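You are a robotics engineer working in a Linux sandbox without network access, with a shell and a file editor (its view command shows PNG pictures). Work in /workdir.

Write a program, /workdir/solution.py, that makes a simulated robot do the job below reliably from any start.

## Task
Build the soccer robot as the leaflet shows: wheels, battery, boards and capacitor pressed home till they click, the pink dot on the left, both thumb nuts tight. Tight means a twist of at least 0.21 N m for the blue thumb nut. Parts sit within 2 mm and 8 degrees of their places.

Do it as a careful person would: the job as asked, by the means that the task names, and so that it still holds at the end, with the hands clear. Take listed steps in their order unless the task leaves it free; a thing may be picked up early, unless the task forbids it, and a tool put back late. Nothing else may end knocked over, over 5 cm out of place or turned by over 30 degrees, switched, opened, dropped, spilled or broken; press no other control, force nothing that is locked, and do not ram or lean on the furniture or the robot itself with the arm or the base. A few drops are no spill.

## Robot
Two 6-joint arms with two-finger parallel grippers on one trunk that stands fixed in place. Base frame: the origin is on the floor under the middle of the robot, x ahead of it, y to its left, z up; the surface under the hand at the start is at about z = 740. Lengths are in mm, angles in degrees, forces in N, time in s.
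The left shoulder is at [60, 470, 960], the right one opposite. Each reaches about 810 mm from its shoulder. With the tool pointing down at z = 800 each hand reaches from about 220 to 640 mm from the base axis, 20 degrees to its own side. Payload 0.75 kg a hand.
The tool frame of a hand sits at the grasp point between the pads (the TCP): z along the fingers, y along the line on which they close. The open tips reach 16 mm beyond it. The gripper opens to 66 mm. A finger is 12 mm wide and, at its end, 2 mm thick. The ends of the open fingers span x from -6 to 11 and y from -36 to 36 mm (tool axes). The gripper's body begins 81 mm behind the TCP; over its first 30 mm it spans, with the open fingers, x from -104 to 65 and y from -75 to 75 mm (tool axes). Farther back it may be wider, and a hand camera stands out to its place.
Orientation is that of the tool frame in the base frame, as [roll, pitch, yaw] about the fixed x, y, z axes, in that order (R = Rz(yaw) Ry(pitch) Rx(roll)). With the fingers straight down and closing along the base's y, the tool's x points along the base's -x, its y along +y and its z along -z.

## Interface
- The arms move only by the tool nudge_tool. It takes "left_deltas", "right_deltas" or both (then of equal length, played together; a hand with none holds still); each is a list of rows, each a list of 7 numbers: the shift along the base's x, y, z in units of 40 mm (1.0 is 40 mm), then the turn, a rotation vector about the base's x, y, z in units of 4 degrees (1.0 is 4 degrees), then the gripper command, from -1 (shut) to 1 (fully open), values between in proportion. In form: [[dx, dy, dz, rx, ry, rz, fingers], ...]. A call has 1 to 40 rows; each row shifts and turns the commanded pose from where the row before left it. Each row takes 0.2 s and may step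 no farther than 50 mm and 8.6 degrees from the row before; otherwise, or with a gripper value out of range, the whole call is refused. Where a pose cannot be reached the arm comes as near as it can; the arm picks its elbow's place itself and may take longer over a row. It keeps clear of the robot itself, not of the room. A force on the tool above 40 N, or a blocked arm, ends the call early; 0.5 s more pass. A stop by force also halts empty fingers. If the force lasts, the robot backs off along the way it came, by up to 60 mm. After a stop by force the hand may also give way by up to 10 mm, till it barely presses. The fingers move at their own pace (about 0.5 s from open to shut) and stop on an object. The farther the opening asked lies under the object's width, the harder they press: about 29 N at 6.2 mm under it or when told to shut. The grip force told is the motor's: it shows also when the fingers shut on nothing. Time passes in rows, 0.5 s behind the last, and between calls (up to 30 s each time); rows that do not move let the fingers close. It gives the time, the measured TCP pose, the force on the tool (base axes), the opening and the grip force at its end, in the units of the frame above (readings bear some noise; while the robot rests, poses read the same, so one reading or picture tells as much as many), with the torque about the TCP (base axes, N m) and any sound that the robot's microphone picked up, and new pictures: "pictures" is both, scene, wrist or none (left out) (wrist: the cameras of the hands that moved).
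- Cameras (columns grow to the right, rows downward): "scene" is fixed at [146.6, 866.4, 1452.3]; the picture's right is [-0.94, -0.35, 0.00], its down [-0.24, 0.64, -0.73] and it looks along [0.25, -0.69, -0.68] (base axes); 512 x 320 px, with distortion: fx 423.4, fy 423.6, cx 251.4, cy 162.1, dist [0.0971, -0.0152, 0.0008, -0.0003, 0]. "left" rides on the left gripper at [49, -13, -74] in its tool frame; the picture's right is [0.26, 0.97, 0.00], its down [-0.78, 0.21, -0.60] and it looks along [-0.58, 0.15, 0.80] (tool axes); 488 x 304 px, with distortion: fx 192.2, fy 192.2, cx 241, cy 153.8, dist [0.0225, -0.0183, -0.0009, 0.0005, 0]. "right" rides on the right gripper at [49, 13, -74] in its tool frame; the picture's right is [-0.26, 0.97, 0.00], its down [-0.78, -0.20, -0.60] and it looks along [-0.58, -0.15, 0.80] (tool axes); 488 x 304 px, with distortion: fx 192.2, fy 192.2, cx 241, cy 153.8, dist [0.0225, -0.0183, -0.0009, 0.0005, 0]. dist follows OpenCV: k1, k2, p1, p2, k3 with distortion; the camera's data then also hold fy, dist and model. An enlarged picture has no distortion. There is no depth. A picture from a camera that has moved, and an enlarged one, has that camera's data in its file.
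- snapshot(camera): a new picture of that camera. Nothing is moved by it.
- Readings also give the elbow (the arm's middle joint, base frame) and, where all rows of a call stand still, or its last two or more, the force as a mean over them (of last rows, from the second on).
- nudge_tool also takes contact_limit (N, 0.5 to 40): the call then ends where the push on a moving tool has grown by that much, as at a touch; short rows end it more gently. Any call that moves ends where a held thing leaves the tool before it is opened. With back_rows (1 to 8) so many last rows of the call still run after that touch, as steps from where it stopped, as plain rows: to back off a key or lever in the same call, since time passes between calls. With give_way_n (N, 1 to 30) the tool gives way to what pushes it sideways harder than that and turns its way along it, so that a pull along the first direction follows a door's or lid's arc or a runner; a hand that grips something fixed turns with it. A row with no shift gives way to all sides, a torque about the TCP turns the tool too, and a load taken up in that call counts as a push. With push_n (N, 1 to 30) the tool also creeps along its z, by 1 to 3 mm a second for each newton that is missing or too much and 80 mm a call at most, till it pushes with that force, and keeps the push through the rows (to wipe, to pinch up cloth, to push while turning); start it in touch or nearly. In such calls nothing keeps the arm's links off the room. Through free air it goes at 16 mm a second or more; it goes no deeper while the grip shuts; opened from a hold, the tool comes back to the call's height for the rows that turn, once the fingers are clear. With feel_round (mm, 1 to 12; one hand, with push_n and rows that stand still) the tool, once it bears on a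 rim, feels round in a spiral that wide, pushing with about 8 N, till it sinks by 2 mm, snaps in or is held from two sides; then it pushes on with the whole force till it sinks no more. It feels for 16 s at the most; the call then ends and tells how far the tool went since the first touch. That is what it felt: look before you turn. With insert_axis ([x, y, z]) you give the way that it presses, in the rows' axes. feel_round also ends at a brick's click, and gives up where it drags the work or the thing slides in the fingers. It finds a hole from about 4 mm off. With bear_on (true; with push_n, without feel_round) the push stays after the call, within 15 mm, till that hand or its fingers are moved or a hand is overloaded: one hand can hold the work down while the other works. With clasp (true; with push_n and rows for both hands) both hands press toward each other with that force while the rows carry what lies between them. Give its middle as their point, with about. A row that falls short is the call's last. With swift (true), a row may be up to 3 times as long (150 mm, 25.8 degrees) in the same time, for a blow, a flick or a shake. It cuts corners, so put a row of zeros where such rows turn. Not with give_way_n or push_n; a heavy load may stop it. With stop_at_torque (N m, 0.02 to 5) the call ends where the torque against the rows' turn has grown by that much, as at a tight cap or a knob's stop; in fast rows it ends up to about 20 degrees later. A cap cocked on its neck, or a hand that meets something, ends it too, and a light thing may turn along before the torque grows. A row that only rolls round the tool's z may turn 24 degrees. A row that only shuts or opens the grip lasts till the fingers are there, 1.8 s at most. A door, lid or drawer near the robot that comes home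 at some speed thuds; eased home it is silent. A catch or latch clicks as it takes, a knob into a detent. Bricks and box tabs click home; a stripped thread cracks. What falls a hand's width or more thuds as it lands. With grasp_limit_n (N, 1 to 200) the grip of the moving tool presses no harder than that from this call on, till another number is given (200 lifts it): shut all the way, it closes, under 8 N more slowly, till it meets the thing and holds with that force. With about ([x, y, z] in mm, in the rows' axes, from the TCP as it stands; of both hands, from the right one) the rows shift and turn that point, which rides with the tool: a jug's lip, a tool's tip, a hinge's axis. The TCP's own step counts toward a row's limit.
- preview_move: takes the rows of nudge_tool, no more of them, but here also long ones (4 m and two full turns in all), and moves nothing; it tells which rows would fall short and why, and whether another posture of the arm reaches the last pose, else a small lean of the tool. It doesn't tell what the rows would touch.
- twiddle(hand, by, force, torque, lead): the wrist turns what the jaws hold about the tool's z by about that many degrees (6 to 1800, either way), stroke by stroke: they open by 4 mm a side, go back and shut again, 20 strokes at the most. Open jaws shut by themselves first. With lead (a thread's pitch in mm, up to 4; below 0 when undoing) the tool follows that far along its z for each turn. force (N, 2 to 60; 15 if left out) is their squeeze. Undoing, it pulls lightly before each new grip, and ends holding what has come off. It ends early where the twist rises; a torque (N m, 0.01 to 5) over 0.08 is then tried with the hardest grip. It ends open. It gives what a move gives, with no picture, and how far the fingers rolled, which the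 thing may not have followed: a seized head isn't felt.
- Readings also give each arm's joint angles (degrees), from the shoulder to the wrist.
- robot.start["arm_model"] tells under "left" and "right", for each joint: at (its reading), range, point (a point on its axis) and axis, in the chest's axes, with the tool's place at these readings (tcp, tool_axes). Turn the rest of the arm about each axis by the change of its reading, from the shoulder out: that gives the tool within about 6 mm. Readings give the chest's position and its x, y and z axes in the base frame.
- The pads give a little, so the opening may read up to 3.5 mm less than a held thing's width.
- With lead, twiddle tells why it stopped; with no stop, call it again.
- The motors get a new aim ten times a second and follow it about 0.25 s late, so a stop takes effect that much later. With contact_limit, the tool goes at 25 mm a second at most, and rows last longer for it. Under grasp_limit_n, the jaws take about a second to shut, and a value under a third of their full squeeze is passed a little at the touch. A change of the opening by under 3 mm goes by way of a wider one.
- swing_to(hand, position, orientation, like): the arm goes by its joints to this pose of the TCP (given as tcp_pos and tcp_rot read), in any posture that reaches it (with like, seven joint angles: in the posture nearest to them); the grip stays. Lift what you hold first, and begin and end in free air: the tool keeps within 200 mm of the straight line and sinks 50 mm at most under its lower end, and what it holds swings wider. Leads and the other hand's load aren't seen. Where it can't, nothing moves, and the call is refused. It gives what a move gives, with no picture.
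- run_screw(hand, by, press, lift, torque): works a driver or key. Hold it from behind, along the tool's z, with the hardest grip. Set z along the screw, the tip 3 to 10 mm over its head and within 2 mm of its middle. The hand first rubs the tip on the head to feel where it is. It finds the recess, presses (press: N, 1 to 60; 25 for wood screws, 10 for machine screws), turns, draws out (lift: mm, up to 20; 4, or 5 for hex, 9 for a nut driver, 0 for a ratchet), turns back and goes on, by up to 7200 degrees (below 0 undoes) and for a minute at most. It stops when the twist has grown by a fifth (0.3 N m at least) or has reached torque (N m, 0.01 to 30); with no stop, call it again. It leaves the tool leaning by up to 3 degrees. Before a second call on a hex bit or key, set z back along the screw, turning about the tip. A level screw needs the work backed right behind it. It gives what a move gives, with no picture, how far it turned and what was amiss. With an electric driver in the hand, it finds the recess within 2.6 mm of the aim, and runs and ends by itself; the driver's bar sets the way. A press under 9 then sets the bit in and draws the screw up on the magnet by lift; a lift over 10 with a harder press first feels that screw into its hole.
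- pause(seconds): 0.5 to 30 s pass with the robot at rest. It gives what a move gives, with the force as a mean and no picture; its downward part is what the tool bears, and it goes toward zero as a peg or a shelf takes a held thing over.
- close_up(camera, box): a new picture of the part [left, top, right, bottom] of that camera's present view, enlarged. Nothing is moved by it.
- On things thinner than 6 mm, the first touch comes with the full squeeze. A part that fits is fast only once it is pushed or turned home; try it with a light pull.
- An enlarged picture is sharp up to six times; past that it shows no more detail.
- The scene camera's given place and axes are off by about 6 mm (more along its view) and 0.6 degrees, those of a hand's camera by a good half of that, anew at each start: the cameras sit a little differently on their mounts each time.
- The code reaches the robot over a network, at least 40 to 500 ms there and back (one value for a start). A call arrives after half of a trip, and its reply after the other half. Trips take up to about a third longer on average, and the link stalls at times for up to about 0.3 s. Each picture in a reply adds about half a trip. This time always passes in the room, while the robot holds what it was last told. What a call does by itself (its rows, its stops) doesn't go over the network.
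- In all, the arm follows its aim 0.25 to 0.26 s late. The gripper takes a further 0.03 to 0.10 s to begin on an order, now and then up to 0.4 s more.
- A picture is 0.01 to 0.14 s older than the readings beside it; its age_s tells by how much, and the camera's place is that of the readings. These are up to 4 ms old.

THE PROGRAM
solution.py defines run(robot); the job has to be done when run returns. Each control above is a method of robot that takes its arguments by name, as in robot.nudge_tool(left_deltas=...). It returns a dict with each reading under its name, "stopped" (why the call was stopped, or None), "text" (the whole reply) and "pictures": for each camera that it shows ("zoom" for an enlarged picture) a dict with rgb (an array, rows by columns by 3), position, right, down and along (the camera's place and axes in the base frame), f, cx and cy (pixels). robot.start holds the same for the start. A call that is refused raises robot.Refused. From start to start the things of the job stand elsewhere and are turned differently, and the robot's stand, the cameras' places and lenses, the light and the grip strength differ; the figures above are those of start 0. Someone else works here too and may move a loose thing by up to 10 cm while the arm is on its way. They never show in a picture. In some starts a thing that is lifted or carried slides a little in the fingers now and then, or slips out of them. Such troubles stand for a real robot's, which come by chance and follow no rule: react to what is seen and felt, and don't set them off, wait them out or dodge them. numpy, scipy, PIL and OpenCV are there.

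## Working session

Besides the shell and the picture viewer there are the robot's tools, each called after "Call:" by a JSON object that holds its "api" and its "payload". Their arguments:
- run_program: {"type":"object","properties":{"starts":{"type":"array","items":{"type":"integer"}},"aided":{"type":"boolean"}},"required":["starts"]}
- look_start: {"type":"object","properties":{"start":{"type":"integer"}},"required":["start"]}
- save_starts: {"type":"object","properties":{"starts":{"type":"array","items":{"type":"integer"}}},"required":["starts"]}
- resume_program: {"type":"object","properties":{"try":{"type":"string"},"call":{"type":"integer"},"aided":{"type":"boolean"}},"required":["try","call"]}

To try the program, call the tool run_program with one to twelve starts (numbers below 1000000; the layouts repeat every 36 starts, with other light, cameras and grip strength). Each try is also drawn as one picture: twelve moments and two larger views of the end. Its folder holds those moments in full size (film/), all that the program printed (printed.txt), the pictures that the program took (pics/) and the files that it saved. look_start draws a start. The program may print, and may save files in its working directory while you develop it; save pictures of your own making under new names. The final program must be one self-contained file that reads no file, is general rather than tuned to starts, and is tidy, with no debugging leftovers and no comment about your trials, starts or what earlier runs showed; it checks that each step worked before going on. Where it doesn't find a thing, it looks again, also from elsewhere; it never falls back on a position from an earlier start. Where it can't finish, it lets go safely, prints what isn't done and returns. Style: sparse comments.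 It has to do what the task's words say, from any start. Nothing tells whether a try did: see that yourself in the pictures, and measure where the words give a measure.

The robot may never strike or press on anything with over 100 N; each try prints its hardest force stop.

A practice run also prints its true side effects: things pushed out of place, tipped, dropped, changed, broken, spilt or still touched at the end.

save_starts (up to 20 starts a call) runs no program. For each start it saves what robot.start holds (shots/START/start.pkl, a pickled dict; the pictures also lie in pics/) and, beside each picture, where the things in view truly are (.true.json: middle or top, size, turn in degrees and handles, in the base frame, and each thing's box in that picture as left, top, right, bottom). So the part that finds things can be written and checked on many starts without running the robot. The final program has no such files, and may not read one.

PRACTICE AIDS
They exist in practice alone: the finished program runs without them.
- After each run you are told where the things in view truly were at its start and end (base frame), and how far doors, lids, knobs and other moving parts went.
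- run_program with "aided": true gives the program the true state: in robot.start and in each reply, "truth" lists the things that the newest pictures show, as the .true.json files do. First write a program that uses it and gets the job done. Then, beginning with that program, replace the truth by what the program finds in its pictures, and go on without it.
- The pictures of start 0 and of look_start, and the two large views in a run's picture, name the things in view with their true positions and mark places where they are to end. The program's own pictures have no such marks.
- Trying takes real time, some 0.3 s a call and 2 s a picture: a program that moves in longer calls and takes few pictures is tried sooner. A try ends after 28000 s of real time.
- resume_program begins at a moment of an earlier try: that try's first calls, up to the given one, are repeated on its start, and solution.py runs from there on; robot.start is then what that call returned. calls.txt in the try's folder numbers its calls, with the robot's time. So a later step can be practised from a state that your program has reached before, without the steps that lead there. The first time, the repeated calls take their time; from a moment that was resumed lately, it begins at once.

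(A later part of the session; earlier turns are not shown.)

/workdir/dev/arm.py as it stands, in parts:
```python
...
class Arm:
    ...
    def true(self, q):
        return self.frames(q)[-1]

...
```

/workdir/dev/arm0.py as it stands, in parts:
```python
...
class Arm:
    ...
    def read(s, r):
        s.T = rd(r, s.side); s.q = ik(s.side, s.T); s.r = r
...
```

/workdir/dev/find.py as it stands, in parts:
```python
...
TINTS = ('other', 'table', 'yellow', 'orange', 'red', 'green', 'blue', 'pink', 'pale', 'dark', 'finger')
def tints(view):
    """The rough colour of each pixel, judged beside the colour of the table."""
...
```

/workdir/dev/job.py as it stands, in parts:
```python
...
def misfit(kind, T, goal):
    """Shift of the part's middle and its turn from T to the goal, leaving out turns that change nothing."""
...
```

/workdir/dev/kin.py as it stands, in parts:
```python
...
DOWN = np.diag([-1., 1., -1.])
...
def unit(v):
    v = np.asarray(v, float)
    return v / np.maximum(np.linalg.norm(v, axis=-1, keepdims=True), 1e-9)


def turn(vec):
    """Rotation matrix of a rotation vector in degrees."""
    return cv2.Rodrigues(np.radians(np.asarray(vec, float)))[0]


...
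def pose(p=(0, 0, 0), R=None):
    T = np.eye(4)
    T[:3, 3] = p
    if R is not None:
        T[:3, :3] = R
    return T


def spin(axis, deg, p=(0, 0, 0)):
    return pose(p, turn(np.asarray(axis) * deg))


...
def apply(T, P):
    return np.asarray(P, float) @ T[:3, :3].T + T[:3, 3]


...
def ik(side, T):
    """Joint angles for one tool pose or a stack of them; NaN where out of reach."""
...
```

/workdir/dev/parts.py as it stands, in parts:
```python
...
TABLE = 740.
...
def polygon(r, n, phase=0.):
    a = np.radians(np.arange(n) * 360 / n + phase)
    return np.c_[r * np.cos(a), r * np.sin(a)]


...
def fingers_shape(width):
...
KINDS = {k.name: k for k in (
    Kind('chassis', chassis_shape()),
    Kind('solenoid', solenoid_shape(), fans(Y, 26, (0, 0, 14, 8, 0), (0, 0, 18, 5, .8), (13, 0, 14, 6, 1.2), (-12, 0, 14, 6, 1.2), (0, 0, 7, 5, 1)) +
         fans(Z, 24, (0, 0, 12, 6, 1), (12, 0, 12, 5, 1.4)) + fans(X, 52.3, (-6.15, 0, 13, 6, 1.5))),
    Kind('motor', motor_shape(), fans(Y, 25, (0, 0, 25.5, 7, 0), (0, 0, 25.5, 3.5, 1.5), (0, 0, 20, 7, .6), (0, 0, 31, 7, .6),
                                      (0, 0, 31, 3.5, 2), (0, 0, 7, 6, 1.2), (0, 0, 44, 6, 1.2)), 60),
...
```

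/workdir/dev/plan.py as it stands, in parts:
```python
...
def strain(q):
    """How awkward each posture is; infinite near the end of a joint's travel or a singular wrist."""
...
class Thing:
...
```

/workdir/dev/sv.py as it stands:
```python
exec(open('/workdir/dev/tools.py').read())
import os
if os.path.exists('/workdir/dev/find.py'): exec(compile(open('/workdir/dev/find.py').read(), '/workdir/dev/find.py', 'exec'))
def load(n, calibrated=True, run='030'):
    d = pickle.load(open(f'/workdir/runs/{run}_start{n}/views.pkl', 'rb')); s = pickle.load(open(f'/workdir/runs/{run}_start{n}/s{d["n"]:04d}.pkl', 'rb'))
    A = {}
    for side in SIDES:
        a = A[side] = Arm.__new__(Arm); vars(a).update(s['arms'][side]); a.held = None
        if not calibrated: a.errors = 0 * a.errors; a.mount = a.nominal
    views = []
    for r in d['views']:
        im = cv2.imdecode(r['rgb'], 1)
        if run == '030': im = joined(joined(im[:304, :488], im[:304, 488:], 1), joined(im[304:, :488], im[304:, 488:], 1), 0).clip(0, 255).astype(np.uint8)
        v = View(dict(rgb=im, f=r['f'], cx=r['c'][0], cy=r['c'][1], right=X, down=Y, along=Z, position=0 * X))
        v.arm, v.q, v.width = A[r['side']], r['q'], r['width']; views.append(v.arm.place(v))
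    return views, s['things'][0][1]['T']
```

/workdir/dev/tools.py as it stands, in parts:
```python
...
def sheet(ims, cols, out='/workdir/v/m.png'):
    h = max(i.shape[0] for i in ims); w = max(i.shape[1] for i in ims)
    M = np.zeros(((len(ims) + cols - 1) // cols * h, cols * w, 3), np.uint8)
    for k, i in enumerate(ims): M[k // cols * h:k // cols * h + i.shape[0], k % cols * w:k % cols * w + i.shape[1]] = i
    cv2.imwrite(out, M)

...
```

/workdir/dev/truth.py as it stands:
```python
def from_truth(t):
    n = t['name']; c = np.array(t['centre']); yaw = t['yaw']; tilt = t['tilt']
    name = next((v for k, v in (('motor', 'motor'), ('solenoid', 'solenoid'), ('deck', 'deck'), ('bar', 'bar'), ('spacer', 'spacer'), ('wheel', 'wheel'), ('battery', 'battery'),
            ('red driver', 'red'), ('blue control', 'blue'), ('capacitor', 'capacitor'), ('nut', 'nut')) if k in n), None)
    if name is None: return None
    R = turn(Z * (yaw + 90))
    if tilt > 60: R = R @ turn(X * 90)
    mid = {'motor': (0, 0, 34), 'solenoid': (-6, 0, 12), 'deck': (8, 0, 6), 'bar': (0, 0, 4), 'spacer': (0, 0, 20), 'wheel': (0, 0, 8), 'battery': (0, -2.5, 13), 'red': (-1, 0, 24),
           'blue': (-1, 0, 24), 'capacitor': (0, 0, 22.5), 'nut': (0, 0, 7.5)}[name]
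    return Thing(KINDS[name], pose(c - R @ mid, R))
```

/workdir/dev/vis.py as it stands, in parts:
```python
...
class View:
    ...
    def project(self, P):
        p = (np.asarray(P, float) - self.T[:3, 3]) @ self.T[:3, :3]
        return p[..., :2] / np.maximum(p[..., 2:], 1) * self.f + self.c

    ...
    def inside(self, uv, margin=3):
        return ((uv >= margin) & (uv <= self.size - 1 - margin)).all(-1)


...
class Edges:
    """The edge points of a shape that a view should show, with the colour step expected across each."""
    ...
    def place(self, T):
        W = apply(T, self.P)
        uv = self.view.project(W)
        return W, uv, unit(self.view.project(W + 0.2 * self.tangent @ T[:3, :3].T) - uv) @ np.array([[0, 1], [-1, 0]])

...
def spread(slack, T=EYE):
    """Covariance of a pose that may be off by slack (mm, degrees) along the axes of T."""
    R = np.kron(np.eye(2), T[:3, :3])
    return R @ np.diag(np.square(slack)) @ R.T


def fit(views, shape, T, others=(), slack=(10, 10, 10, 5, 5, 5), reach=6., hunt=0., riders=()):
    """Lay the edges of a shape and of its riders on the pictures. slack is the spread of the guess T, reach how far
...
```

View /workdir/v/m.png

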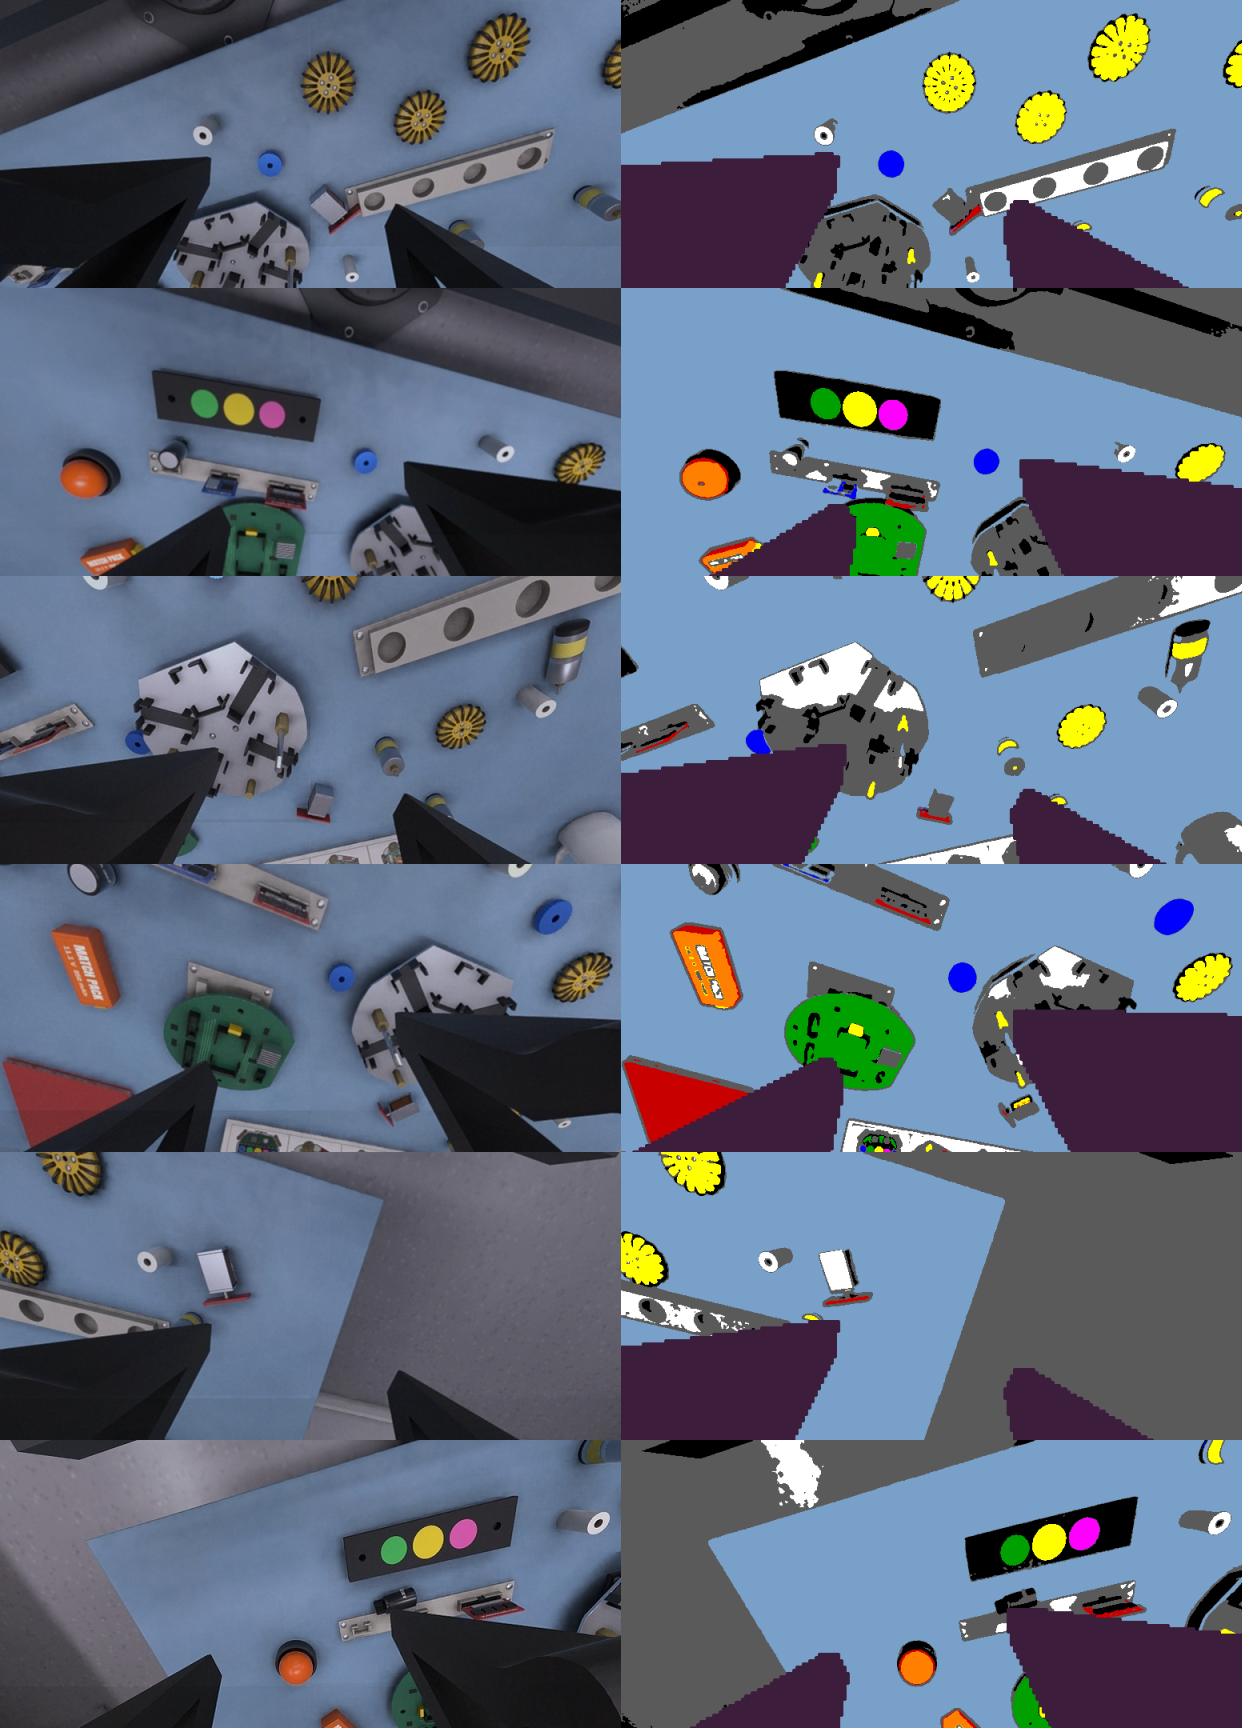

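```bash
cd /workdir; cat >> dev/find.py <<'E'


# For each kind: how many there are, and its telltale patches (tint, least and most area in mm2, the patch's middle).
MARKS = {'deck': (1, [('green', 3000, 30000, (8, 0, 0))]), 'bar': (1, [('pink', 200, 900, (0, 34, 8)), ('dark', 3500, 10000, (0, 0, 4))]),
         'wheel': (4, [('yellow', 700, 3500, (0, 0, 8))]), 'battery': (1, [('orange', 400, 5000, (0, 0, 15))]),
         'nut': (2, [('blue', 200, 1100, (0, 0, 11))]), 'solenoid': (1, [('red', 30, 1500, (-31, 0, 14))]),
         'motor': (4, [('yellow', 20, 650, (0, 0, 17))]), 'red': (1, [('red', 25, 2400, (0, 0, 36))]),
         'blue': (1, [('blue', 15, 1700, (0, 0, 36))]), 'spacer': (2, [('pale', 70, 400, (0, 0, 40)), ('pale', 150, 1000, (0, 0, 20))]),
         'capacitor': (1, [('dark', 25, 1600, (0, 0, 32))])}


def landing(view, uv, height):
    rays, eye = view.rays(uv), view.T[:3, 3]
    return eye + rays * ((height - eye[2]) / np.minimum(rays[..., 2], -1e-3))[..., None]


def tint_at(view, P):
    uv = view.project(P)
    x, y = np.clip(uv, 0, view.size - 1).round().astype(int).T
    return np.where(view.inside(uv, 0), tints(view)[y, x], TINTS.index('finger'))


def in_reach(P):
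    return (P[..., 0] > 170) & (np.hypot(P[..., 0] - 60, np.abs(P[..., 1]) - 470) < 800) & (np.abs(P[..., 1]) < 680)


def covered(view, thing):
    """The pixels that a thing hides, and a narrow rim."""
    mask = np.zeros(view.size[::-1], np.uint8)
    if view.inside(view.project(thing.centre), -200):
        for x, y in np.unique((view.project(apply(thing.T, thing.kind.points)).clip(-20, 2000) // 3).astype(int), axis=0):
            cv2.circle(mask, (3 * x + 1, 3 * y + 1), 6, 1, -1)
    return mask > 0


def patches(view, tint, least, most, hidden):
    mask = cv2.morphologyEx(((tints(view) == TINTS.index(tint)) & ~hidden).astype(np.uint8), cv2.MORPH_CLOSE, np.ones((3, 3)))
    _, _, stats, uv = cv2.connectedComponentsWithStats(mask)
    rays, P = view.rays(uv[1:]), landing(view, uv[1:], TABLE + 20)
    area = stats[1:, 4] * (((P - view.T[:3, 3]) @ view.T[:3, 2]) / view.f) ** 2 * (rays @ view.T[:3, 2]) / np.sqrt(np.maximum(-rays[:, 2], .1))
    return uv[1:][(area > least) & (area < most) & (rays[:, 2] < -0.5) & in_reach(P)]


def neighbours(view, things, p):
    """The fingers, and the things that stand near the line of sight to p."""
    way = unit(p - view.T[:3, 3])
    return [(fingers_shape(round(view.width, 1)), view.tool)] + [
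        (t.kind.shape, t.T) for t in things if np.linalg.norm(np.cross(t.centre - p, way)) < t.kind.shape.radius + 70]


def confirm(views, things, kind, T, slack):
    """Follow a guess through the pictures that show it. Gives the pose, the share of edges found and their weight."""
    shape, cov, poses, tally = kind.shape, spread(slack), [], []
    for view in views:
        others = neighbours(view, things, apply(T, shape.mid))
        found, share, tight = fit([view], shape, T, others, cov, 4.5)
        total = Edges(view, shape, found, others).weight.sum()
        if total > 10:
            tally.append((share, total))
            if share > 0.45:
                T, cov = found, tight + spread((2, 2, 1.5, .5, .5, 1))
                poses.append(apply(T, shape.mid))
        if len(tally) == 1 and share < 0.4:
            break
    if not poses:
        return T, 0., 0.
    share, total = np.array(tally).T
    return pose(np.mean(poses, 0) - poses[-1]) @ T, (share @ total + 0.3 * 15) / (total.sum() + 15) - 0.12 * (len(tally) < 2), (share - 0.45) @ total


def showing(views, p, first=None):
    """The pictures in which the point is not behind a finger, the nearest first."""
    ring = p + np.c_[polygon(14, 6), np.zeros(6)]
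    clear = [v for v in views if v is first or (tint_at(v, ring) != TINTS.index('finger')).sum() > 4 and unit(p - v.T[:3, 3])[2] < -0.45]
    return sorted(clear, key=lambda v: np.linalg.norm(p - v.T[:3, 3]) * (v is not first))


def explain(views, things, kind, view, uv, anchor, supports):
    """The pose of a part of this kind that best explains a patch."""
    guesses, shape = [], kind.shape
    for rest in kind.rests:
        upright = abs(rest[2, 2]) > 0.9
        for yaw in (0, 7.5, 15) if kind.name == 'wheel' else (0,) if upright and kind.name in ROUND else range(0, 360, 10 if shape.radius > 60 else 15):
            T = spin(Z, yaw) @ rest
            for height in supports:
                p = landing(view, uv, height + apply(T, anchor)[2])
                U = pose(p - apply(T, anchor)) @ T
                pixel = np.linalg.norm(p - view.T[:3, 3]) / view.f
                e = Edges(view, shape, U, neighbours(view, things, p)[:1], max(3., shape.radius / pixel / 14), 100)
                shift, score = e.shift(U, (10 + shape.radius / 6) / pixel)
                guesses.append((score, pose(landing(view, uv + shift, p[2]) - p) @ U))
    best = None, 0., -np.inf
    tried = []
    for _, T in sorted(guesses, key=lambda g: -g[0]):
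        if all(np.linalg.norm(misfit(kind, T, U)[3:]) > 25 or abs(T[2, 3] - U[2, 3]) > 10 for U in tried):
            tried.append(T)
            found = confirm(showing(views, apply(T, shape.mid), view)[:4], things, kind, T, (5, 5, 6, 3, 3, 8))
            best = max(best, found, key=lambda f: f[2])
            if len(tried) == 4:
                break
    return best


ROUND = ('motor', 'spacer', 'nut', 'capacitor')


def detect(views, things, name, wanted):
    """Up to so many parts of a kind that the known things do not account for, the surest first."""
    kind, found, tried = KINDS[name], [], []
    chassis = things[0]
    seeds = []
    for view in views:
        hidden = np.any([view.masks.setdefault(id(t), None) if view.masks.get(id(t)) is not None else view.masks.__setitem__(id(t), covered(view, t)) or view.masks[id(t)] for t in things], 0)
        for k, (tint, least, most, anchor) in enumerate(MARKS[name][1]):
            for uv in patches(view, tint, least, most, hidden):
                p = landing(view, uv, TABLE + 20)
                seeds.append((np.linalg.norm(p - view.T[:3, 3]) + 1000 * k, view, uv, anchor, tint, p))
    for rank, view, uv, anchor, tint, p in sorted(seeds, key=lambda s: s[0]):
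        if sum(f[1] > 0.68 for f in found) >= wanted:
            break
        if any(f[1] > 0.68 and np.linalg.norm(view.project(apply(f[0], anchor)) - uv) < 25 for f in found):
            continue
        supports = [TABLE + STANDS.get(name, 0)]
        T, share, weight = explain(views, things, kind, view, uv, anchor, supports)
        trace('seed', name, tint, p, share, weight)
        if share > 0.45:
            found.append((T, share, weight))
    kept = []
    for T, share, _ in sorted(found, key=lambda f: -f[1]):
        if all(np.linalg.norm(apply(T, kind.shape.mid) - t.centre) > 15 for t in kept + things[1:]):
            kept.append(Thing(kind, T))
            kept[-1].share = share
    return kept[:wanted]


STANDS = {'deck': 14, 'bar': 10, 'red': 3, 'blue': 3, 'capacitor': 2}
E
cat > dev/d1.py <<'E'
exec(open('/workdir/dev/sv.py').read()); exec(open('/workdir/dev/truth.py').read())
import re, collections
def truth(n):
    seen = {}
    for f in glob.glob(f'/workdir/shots/{n}/pics/*.true.json'):
        for t in json.load(open(f))['things']: seen[t['name'], tuple(t['centre'])] = t
    return [t for t in map(from_truth, seen.values()) if t]
NS = collections.Counter()
def trace(tag, *a):
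    if tag == 'seed':
        NS[a[0]] += 1
        if VERB: print('   ', *a)
VERB = 'v' in sys.argv
only = [a for a in sys.argv[1:] if a in MARKS]
for n in [int(a) for a in sys.argv[1:] if a.isdigit()]:
    V, C = load(n); things = [Thing(KINDS['chassis'], C)]; TR = truth(n); t00 = time.time()
    off = C[:3, 3] - np.round((C[:3, 3] - (450, 40, 774.5)) / 50) * 50 - (450, 40, 774.5)
    for v in V: tints(v); v.masks = {}
    out = []
    for name, (count, _) in MARKS.items():
        t0 = time.time(); NS.clear(); new = detect(V, things, name, count); things += new
        s = '%s[%d/%.0fs]' % (name, NS[name], time.time() - t0) + ' MISSING' * (len(new) < count)
        for t in new:
            tr = min((u for u in TR if u.kind is t.kind), key=lambda u: np.linalg.norm(u.centre - t.centre), default=None)
            m = misfit(t.kind, tr.T, pose(-off) @ t.T) if tr and np.linalg.norm(tr.centre - t.centre) < 40 else None
            s += ' %d' % (100 * t.share) + ('@%d,%d,%d' % tuple(t.centre) if m is None else '(%.0f,%.0f,%.0f°)' % (np.linalg.norm(m[:2]), m[2], np.linalg.norm(m[3:])))
        out.append(s)
    print(n, '%.0fs' % (time.time() - t00), ' '.join(out), flush=True)
    pickle.dump([(t.kind.name, t.T) for t in things], open(f'/workdir/v/det{n}.pkl', 'wb'))
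E
(./py dev/d1.py 1 2 3 & ./py dev/d1.py 4 7 8; wait) 2>&1 | tail -20
```

```text
1 26s deck[1/1s] 88(2,-2,9°) bar[1/1s] 97(2,-1,1°) wheel[4/1s] 90(2,-3,0°) 89(1,-3,180°) 82(2,-2,0°) 70(1,-3,180°) battery[2/2s] 76(5,-4,0°) nut[2/0s] 77@461,-58,746 73@398,99,745 solenoid[8/3s] 77(5,-3,180°) motor[4/1s] 86(2,-1,0°) 83(3,-1,0°) 81(2,-1,0°) 74(1,1,0°) red[1/1s] 71(2,-2,0°) blue[6/5s] 59(2,-1,1°) spacer[5/1s] 85(3,1,0°) 69(3,0,1°) capacitor[32/7s] 65@450,-287,764
4 58s deck[1/1s] 88(3,0,1°) bar[1/1s] 79(3,-1,1°) wheel[5/2s] 90(3,-4,0°) 89(4,-3,180°) 87(2,-2,180°) 76(2,-4,0°) battery[7/5s] 67(8,-4,2°) nut[3/0s] 73@346,122,746 68@342,-62,745 solenoid[1/1s] 82(1,-1,1°) motor[4/1s] 83(3,-0,0°) 82(5,1,1°) 80@607,103,773 80(3,-2,0°) red[14/13s] 52(5,1,2°) blue[17/13s] 64(3,-2,1°) spacer[12/3s] 81(3,-0,0°) 76(1,0,0°) capacitor[67/18s] 58(3,3,46°)
2 36s deck[1/1s] 90(2,-1,1°) bar[1/1s] 92(3,-1,1°) wheel[5/2s] 87(2,-2,180°) 86(2,-4,180°) 77(1,-2,180°) 75(1,-5,0°) battery[2/2s] 77(2,-4,180°) nut[3/0s] 70@319,-104,746 45@398,-338,748 solenoid[2/1s] 81(2,-1,2°) motor[27/10s] 83(0,0,1°) 81(2,-1,1°) 74(3,0,1°) 72(1,-0,0°) red[4/3s] 71(2,-2,0°) blue[17/14s] MISSING spacer[3/1s] 89(1,-0,0°) 85(2,-0,1°) capacitor[3/1s] 71@363,-352,751
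3 20s deck[1/1s] 92(0,-0,0°) bar[1/1s] 97(1,-0,1°) wheel[4/1s] 91(3,-1,0°) 90(3,-2,180°) 78(3,-2,180°) 75(2,-2,0°) battery[2/2s] 79(2,-3,1°) nut[6/1s] 78@385,133,746 65@417,-63,747 solenoid[3/2s] 73(2,-2,180°) motor[10/3s] 92(1,-1,0°) 87(2,0,1°) 85(2,-0,0°) 83(2,-1,0°) red[1/1s] 70(0,-1,1°) blue[1/1s] 81(1,-2,1°) spacer[7/2s] 89(1,1,0°) 81(1,0,0°) capacitor[26/6s] 47@433,-316,764
7 45s deck[6/4s] MISSING bar[1/1s] 96(4,-2,1°) wheel[8/3s] 89(2,-1,0°) 71(1,-3,180°) 71(3,-3,0°) 66(3,-2,180°) battery[7/5s] 65(6,-3,1°) nut[2/0s] 81@493,-68,745 78@372,102,745 solenoid[3/2s] 85(1,-1,180°) motor[16/5s] 84(2,0,0°) 69(2,0,0°) 69(1,-0,0°) 64(3,-1,85°) red[4/3s] 69(3,-3,1°) blue[1/1s] 54(4,-0,169°) spacer[14/3s] 86(3,1,0°) 49(1,0,1°) capacitor[76/17s] 65@478,-295,763
8 57s deck[5/3s] MISSING bar[1/1s] 91(0,0,1°) wheel[5/1s] 82(1,-1,1°) 79(2,-5,0°) 79(1,-1,0°) 74(1,-2,180°) battery[2/1s] 71(5,-4,178°) nut[2/0s] 73@359,-52,746 71@378,-203,745 solenoid[6/2s] 83(1,-2,180°) motor[43/16s] 87(0,1,0°) 78(2,1,0°) 78(3,1,0°) 50@703,-46,774 red[10/7s] 58(2,-2,2°) blue[2/1s] 69(2,-1,1°) spacer[9/2s] 82(1,2,0°) 73(1,-0,1°) capacitor[88/21s] 64@496,-415,764
```

```bash
cd /workdir; cat > dev/d2.py <<'E'
# d2.py LAYOUT x,y ... : crops round a point with the detections
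exec(open('/workdir/dev/sv.py').read())
ims = []
for a in sys.argv[1:]:
    if a.isdigit():
        V, C = load(int(a)); things = [Thing(KINDS[k], T) for k, T in pickle.load(open(f'/workdir/v/det{a}.pkl', 'rb'))]
        for v in V: tints(v)
        continue
    x, y, *r = map(float, a.split(',')); p = np.array([x, y, 760]); r = r[0] if r else 50
    S = showing(V, p)[:4]
    for v in S:
        near = [(t.kind.shape, t.T) for t in things if np.linalg.norm(t.centre - p) < r + 20]
        h = r * v.f / np.linalg.norm(p - v.T[:3, 3]) * 1.2; k = 180 / h; uv = v.project(p)
        M = np.c_[k * np.eye(2), 180 - k * uv]
        im = cv2.warpAffine((255 * (v.rgb[..., ::-1] / 255.) ** .7).astype(np.uint8), M, (360, 360), flags=cv2.INTER_CUBIC)
        for i, (shape, T) in enumerate(near):
            e = Edges(v, shape, T, neighbours(v, [], p), gap=3)
            if len(e.P):
                for q in e.place(T)[1] * k + M[:, 2]: cv2.circle(im, tuple(q.round().astype(int)), 1, (0, 255, 0), -1)
        ims.append(im)
    ims += [np.zeros((360, 360, 3), np.uint8)] * (4 - len(S))
sheet(ims, 4)
E
./py dev/d2.py 2 555,-439 394,-329 8 290,-164 532,-297,100; python3 -c "
import json
for t in json.load(open('/workdir/shots/2/pics/000_scene.true.json'))['things']: print(t['name'],t['size'],end='; ')"
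```

```text
gear motor [25.0, 25.0, 68.0]; gear motor [25.0, 25.0, 68.0]; gear motor [25.0, 25.0, 68.0]; gear motor [25.0, 25.0, 68.0]; kicker solenoid [52.0, 52.0, 24.0]; green circuit deck [164.0, 148.0, 20.0]; black marker bar [164.0, 44.0, 8.0]; white spacer [18.0, 18.0, 40.0]; white spacer [18.0, 18.0, 40.0]; yellow robot wheel [56.0, 56.0, 16.0]; yellow robot wheel [56.0, 56.0, 16.0]; yellow robot wheel [56.0, 56.0, 16.0]; yellow robot wheel [56.0, 56.0, 16.0]; orange battery [75.0, 32.0, 26.0]; red driver board [48.0, 8.0, 48.0]; blue control board [36.0, 8.0, 48.0]; 
```

View /workdir/v/m.png

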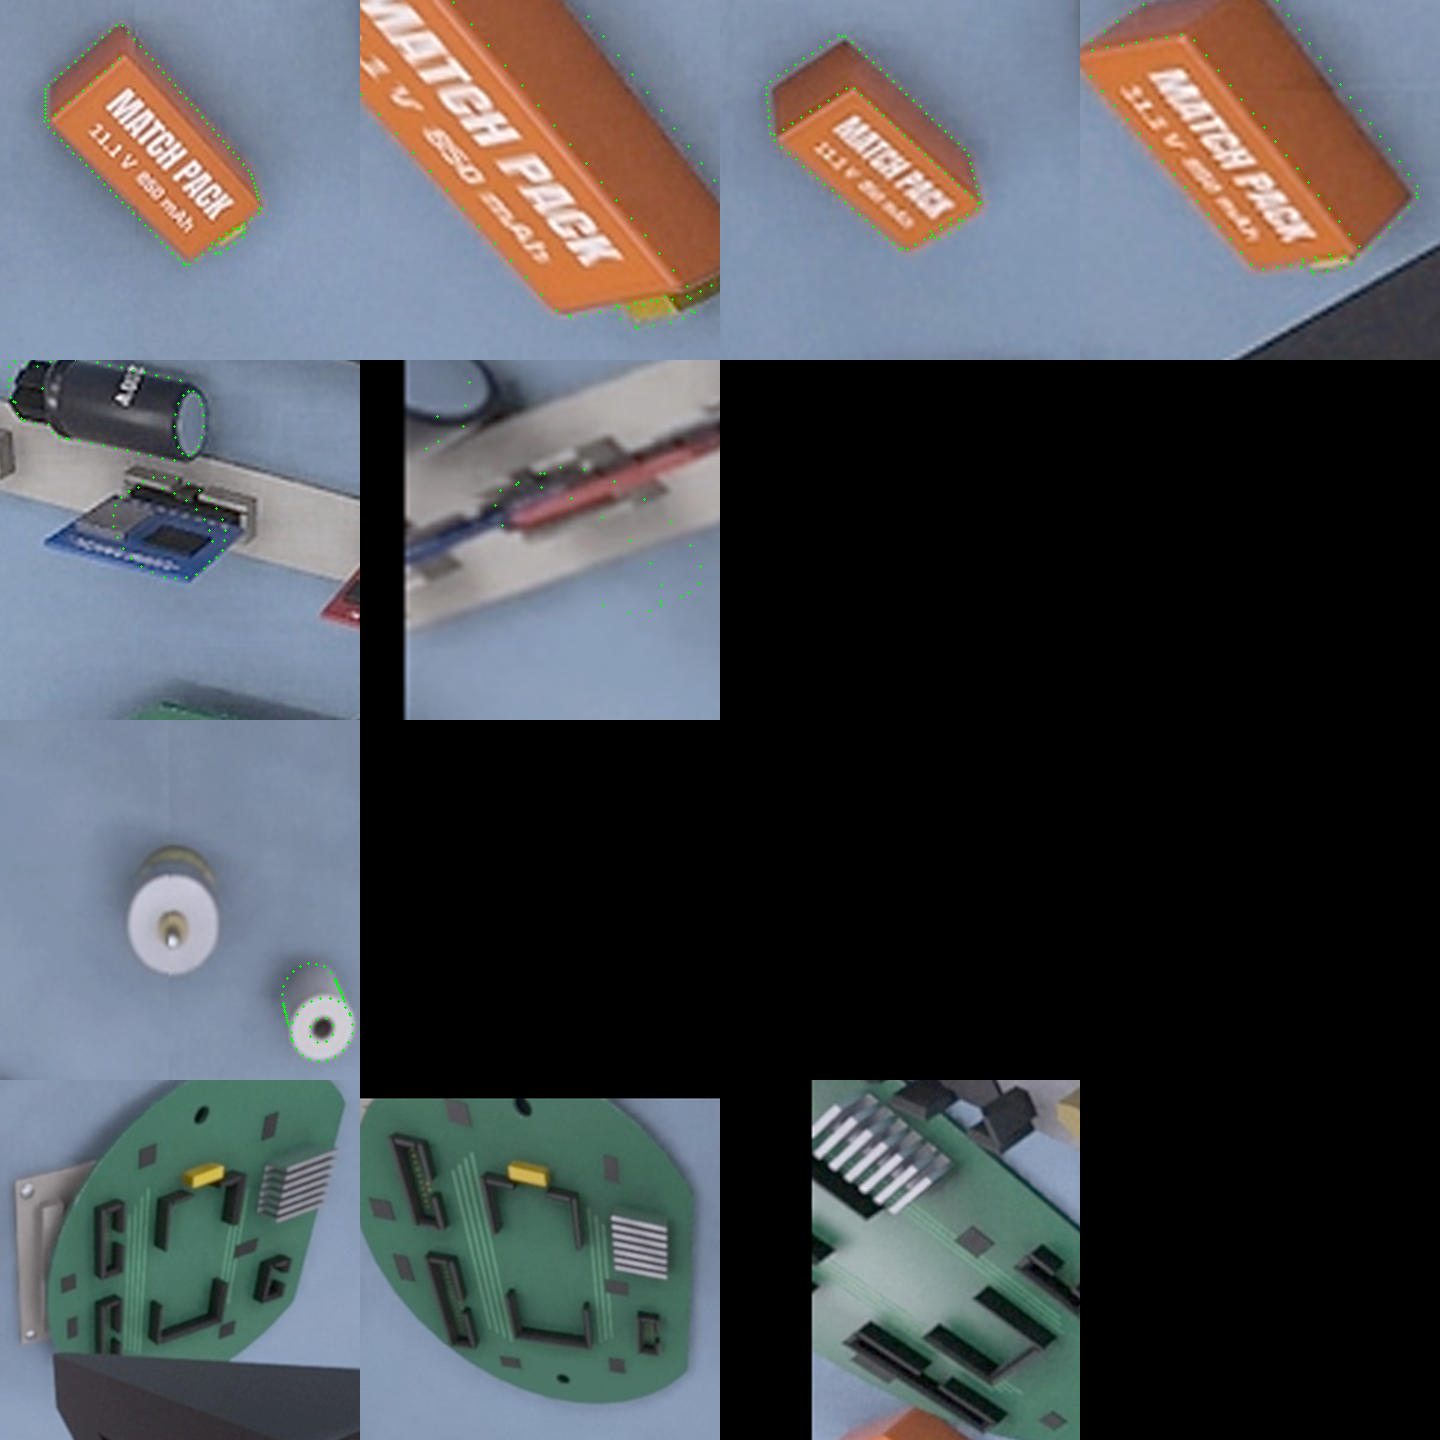

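```bash
cd /workdir; cat > dev/x.py <<'E'
exec(open('dev/sv.py').read())
V, C = load(4, False); v = V[0]; tints(v); arm = v.arm
cells = np.mgrid[235:790:20, -590:600:20].reshape(2, -1).T; cells = np.c_[cells, np.full(len(cells), 765)]
cells = cells[np.hypot(cells[:, 0] - 60, np.abs(cells[:, 1]) - 470) < 740]; cells = cells[(cells[:, 0] < 690) | (cells[:, 1] > 180) | (cells[:, 1] < -150)]
qr = ik('right', pose((380, -470, 980), DOWN))
cands = []
def seen(P):
    ok = np.all([tint_at(v, P + d) != 10 for d in ((22, 0, 0), (-22, 0, 0), (0, 22, 0), (0, -22, 0))], 0)
    to = P - v.T[:3, 3]; d = np.linalg.norm(to, axis=1); el = -to[:, 2] / d
    return ok * (to @ v.T[:3, 2] > 0) * np.minimum(1, 430 / d) ** 1.5 * np.clip((el - .5) / .15, 0, 1) * np.where(el > .975, .6, 1), to[:, :2] / d[:, None]
for x in range(240, 620, 45):
  for y in range(40, 620, 70):
    for z in (1020, 1070):
      for yaw in range(-150, 121, 30):
        for tilt in (-20, -10, 0, 12):
            G = pose((x, y, z), turn(Z * yaw) @ turn(-Y * tilt) @ DOWN); q = ik('left', G)
            if not strain(q) < 0.3 or abs(q[5]) > 110: continue
            v.T = G @ arm.camera; a, da = seen(cells); b, db = seen(cells * (1, -1, 1))
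            cands.append(((x, y, z, yaw, tilt), a + b, a[:, None] * da + b[:, None] * db * (1, -1), a * (da ** 2).sum(1) + b * (db ** 2).sum(1), q))
print(len(cands), len(cells))
S = [np.array([c[k] for c in cands], np.float32) for k in (1, 2, 3)]
def value(n, m, s):
    var = np.maximum(s / (n + .01) - (m ** 2).sum(-1) / (n + .01) ** 2, 0)
    return (-np.exp(-n / 1.5) - 0.25 * np.exp(-np.sqrt(var) / .25)).mean(-1)
def grow(ch):
    t = [s[ch].sum(0) for s in S]; return int(np.argmax(value(*[a + s for a, s in zip(t, S)])))
ch = []
for k in range(7): ch.append(grow(ch))
for it in range(14): ch = ch[1:]; ch.append(grow(ch))
n = S[0][ch].sum(0); print(np.percentile(n, (0, 2, 10, 50, 90)))
for k in range(4): ch.append(grow(ch))
for c in ch: print(cands[c][0], cands[c][4])
E
time ./py dev/x.py
```

```text
3453 1569
[1.53 2.28 2.98 4.09 5.31]
(375, 180, 1070, -90, -20) [-48.68  25.09  55.02  14.37 114.48  45.62]
(330, 320, 1070, -90, -20) [-38.96  -2.42  93.29  15.75 101.59  52.53]
(555, 530, 1070, -90, -20) [ -0.96  30.28  46.43  20.53 102.8   93.72]
(330, 460, 1070, -120, -20) [-16.35 -21.52 112.16  19.5   84.77 102.64]
(510, 250, 1020, 30, -10) [-22.89  36.09  44.37  -8.26 105.45 -54.68]
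(330, 180, 1070, -30, -20) [-44.56  21.25  61.1   -5.53 116.94 -16.23]
(510, 600, 1070, -90, 12) [ 20.87  26.75  50.82 -11.69 106.43 107.94]
(330, 460, 1070, -90, -20) [-16.18 -14.83 106.28  19.23  94.1   74.27]
(510, 180, 1020, 60, -20) [-25.49  41.2   36.96 -20.45 102.66 -89.87]
(555, 530, 1070, -90, -10) [  2.93  31.24  43.02  10.34 104.99  95.67]
(285, 110, 1070, 0, 0) [-57.99  13.04  71.01   0.    95.95 -57.99]
real	0m11.279s
user	0m10.026s
sys	0m1.249s
```

```bash
cd /workdir; sed -i 's/or abs(q\[5\]) > 110/or abs(q[5]) > 110 or q[4] > 110 or y > 560/' dev/x.py; cat >> dev/x.py <<'E'
import itertools
Q = np.array([cands[c][4] for c in ch[:7]]); r = ik('left', pose((380, 470, 980), DOWN))
best = min(itertools.permutations(range(7)), key=lambda p: (np.abs(np.diff(np.vstack([r, Q[list(p)], r]), axis=0)) @ (8, 8, 5, 3, 3, 1.2)).sum())
print(tuple(cands[ch[i]][0] for i in best), tuple(cands[c][0] for c in ch[7:]))
E
./py dev/x.py | sed -n '2p;$p'
```

```text
[1.49 1.92 2.83 4.29 5.56]
((375, 250, 1070, -90, -20), (330, 180, 1070, -30, -10), (465, 180, 1020, 30, -20), (555, 530, 1070, -90, -10), (555, 390, 1070, -120, -20), (330, 460, 1070, -120, -20), (330, 530, 1070, -90, 0)) ((510, 250, 1070, 60, 12), (555, 530, 1070, -90, 0), (240, 180, 1070, 0, 12), (285, 530, 1070, -90, 0))
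```

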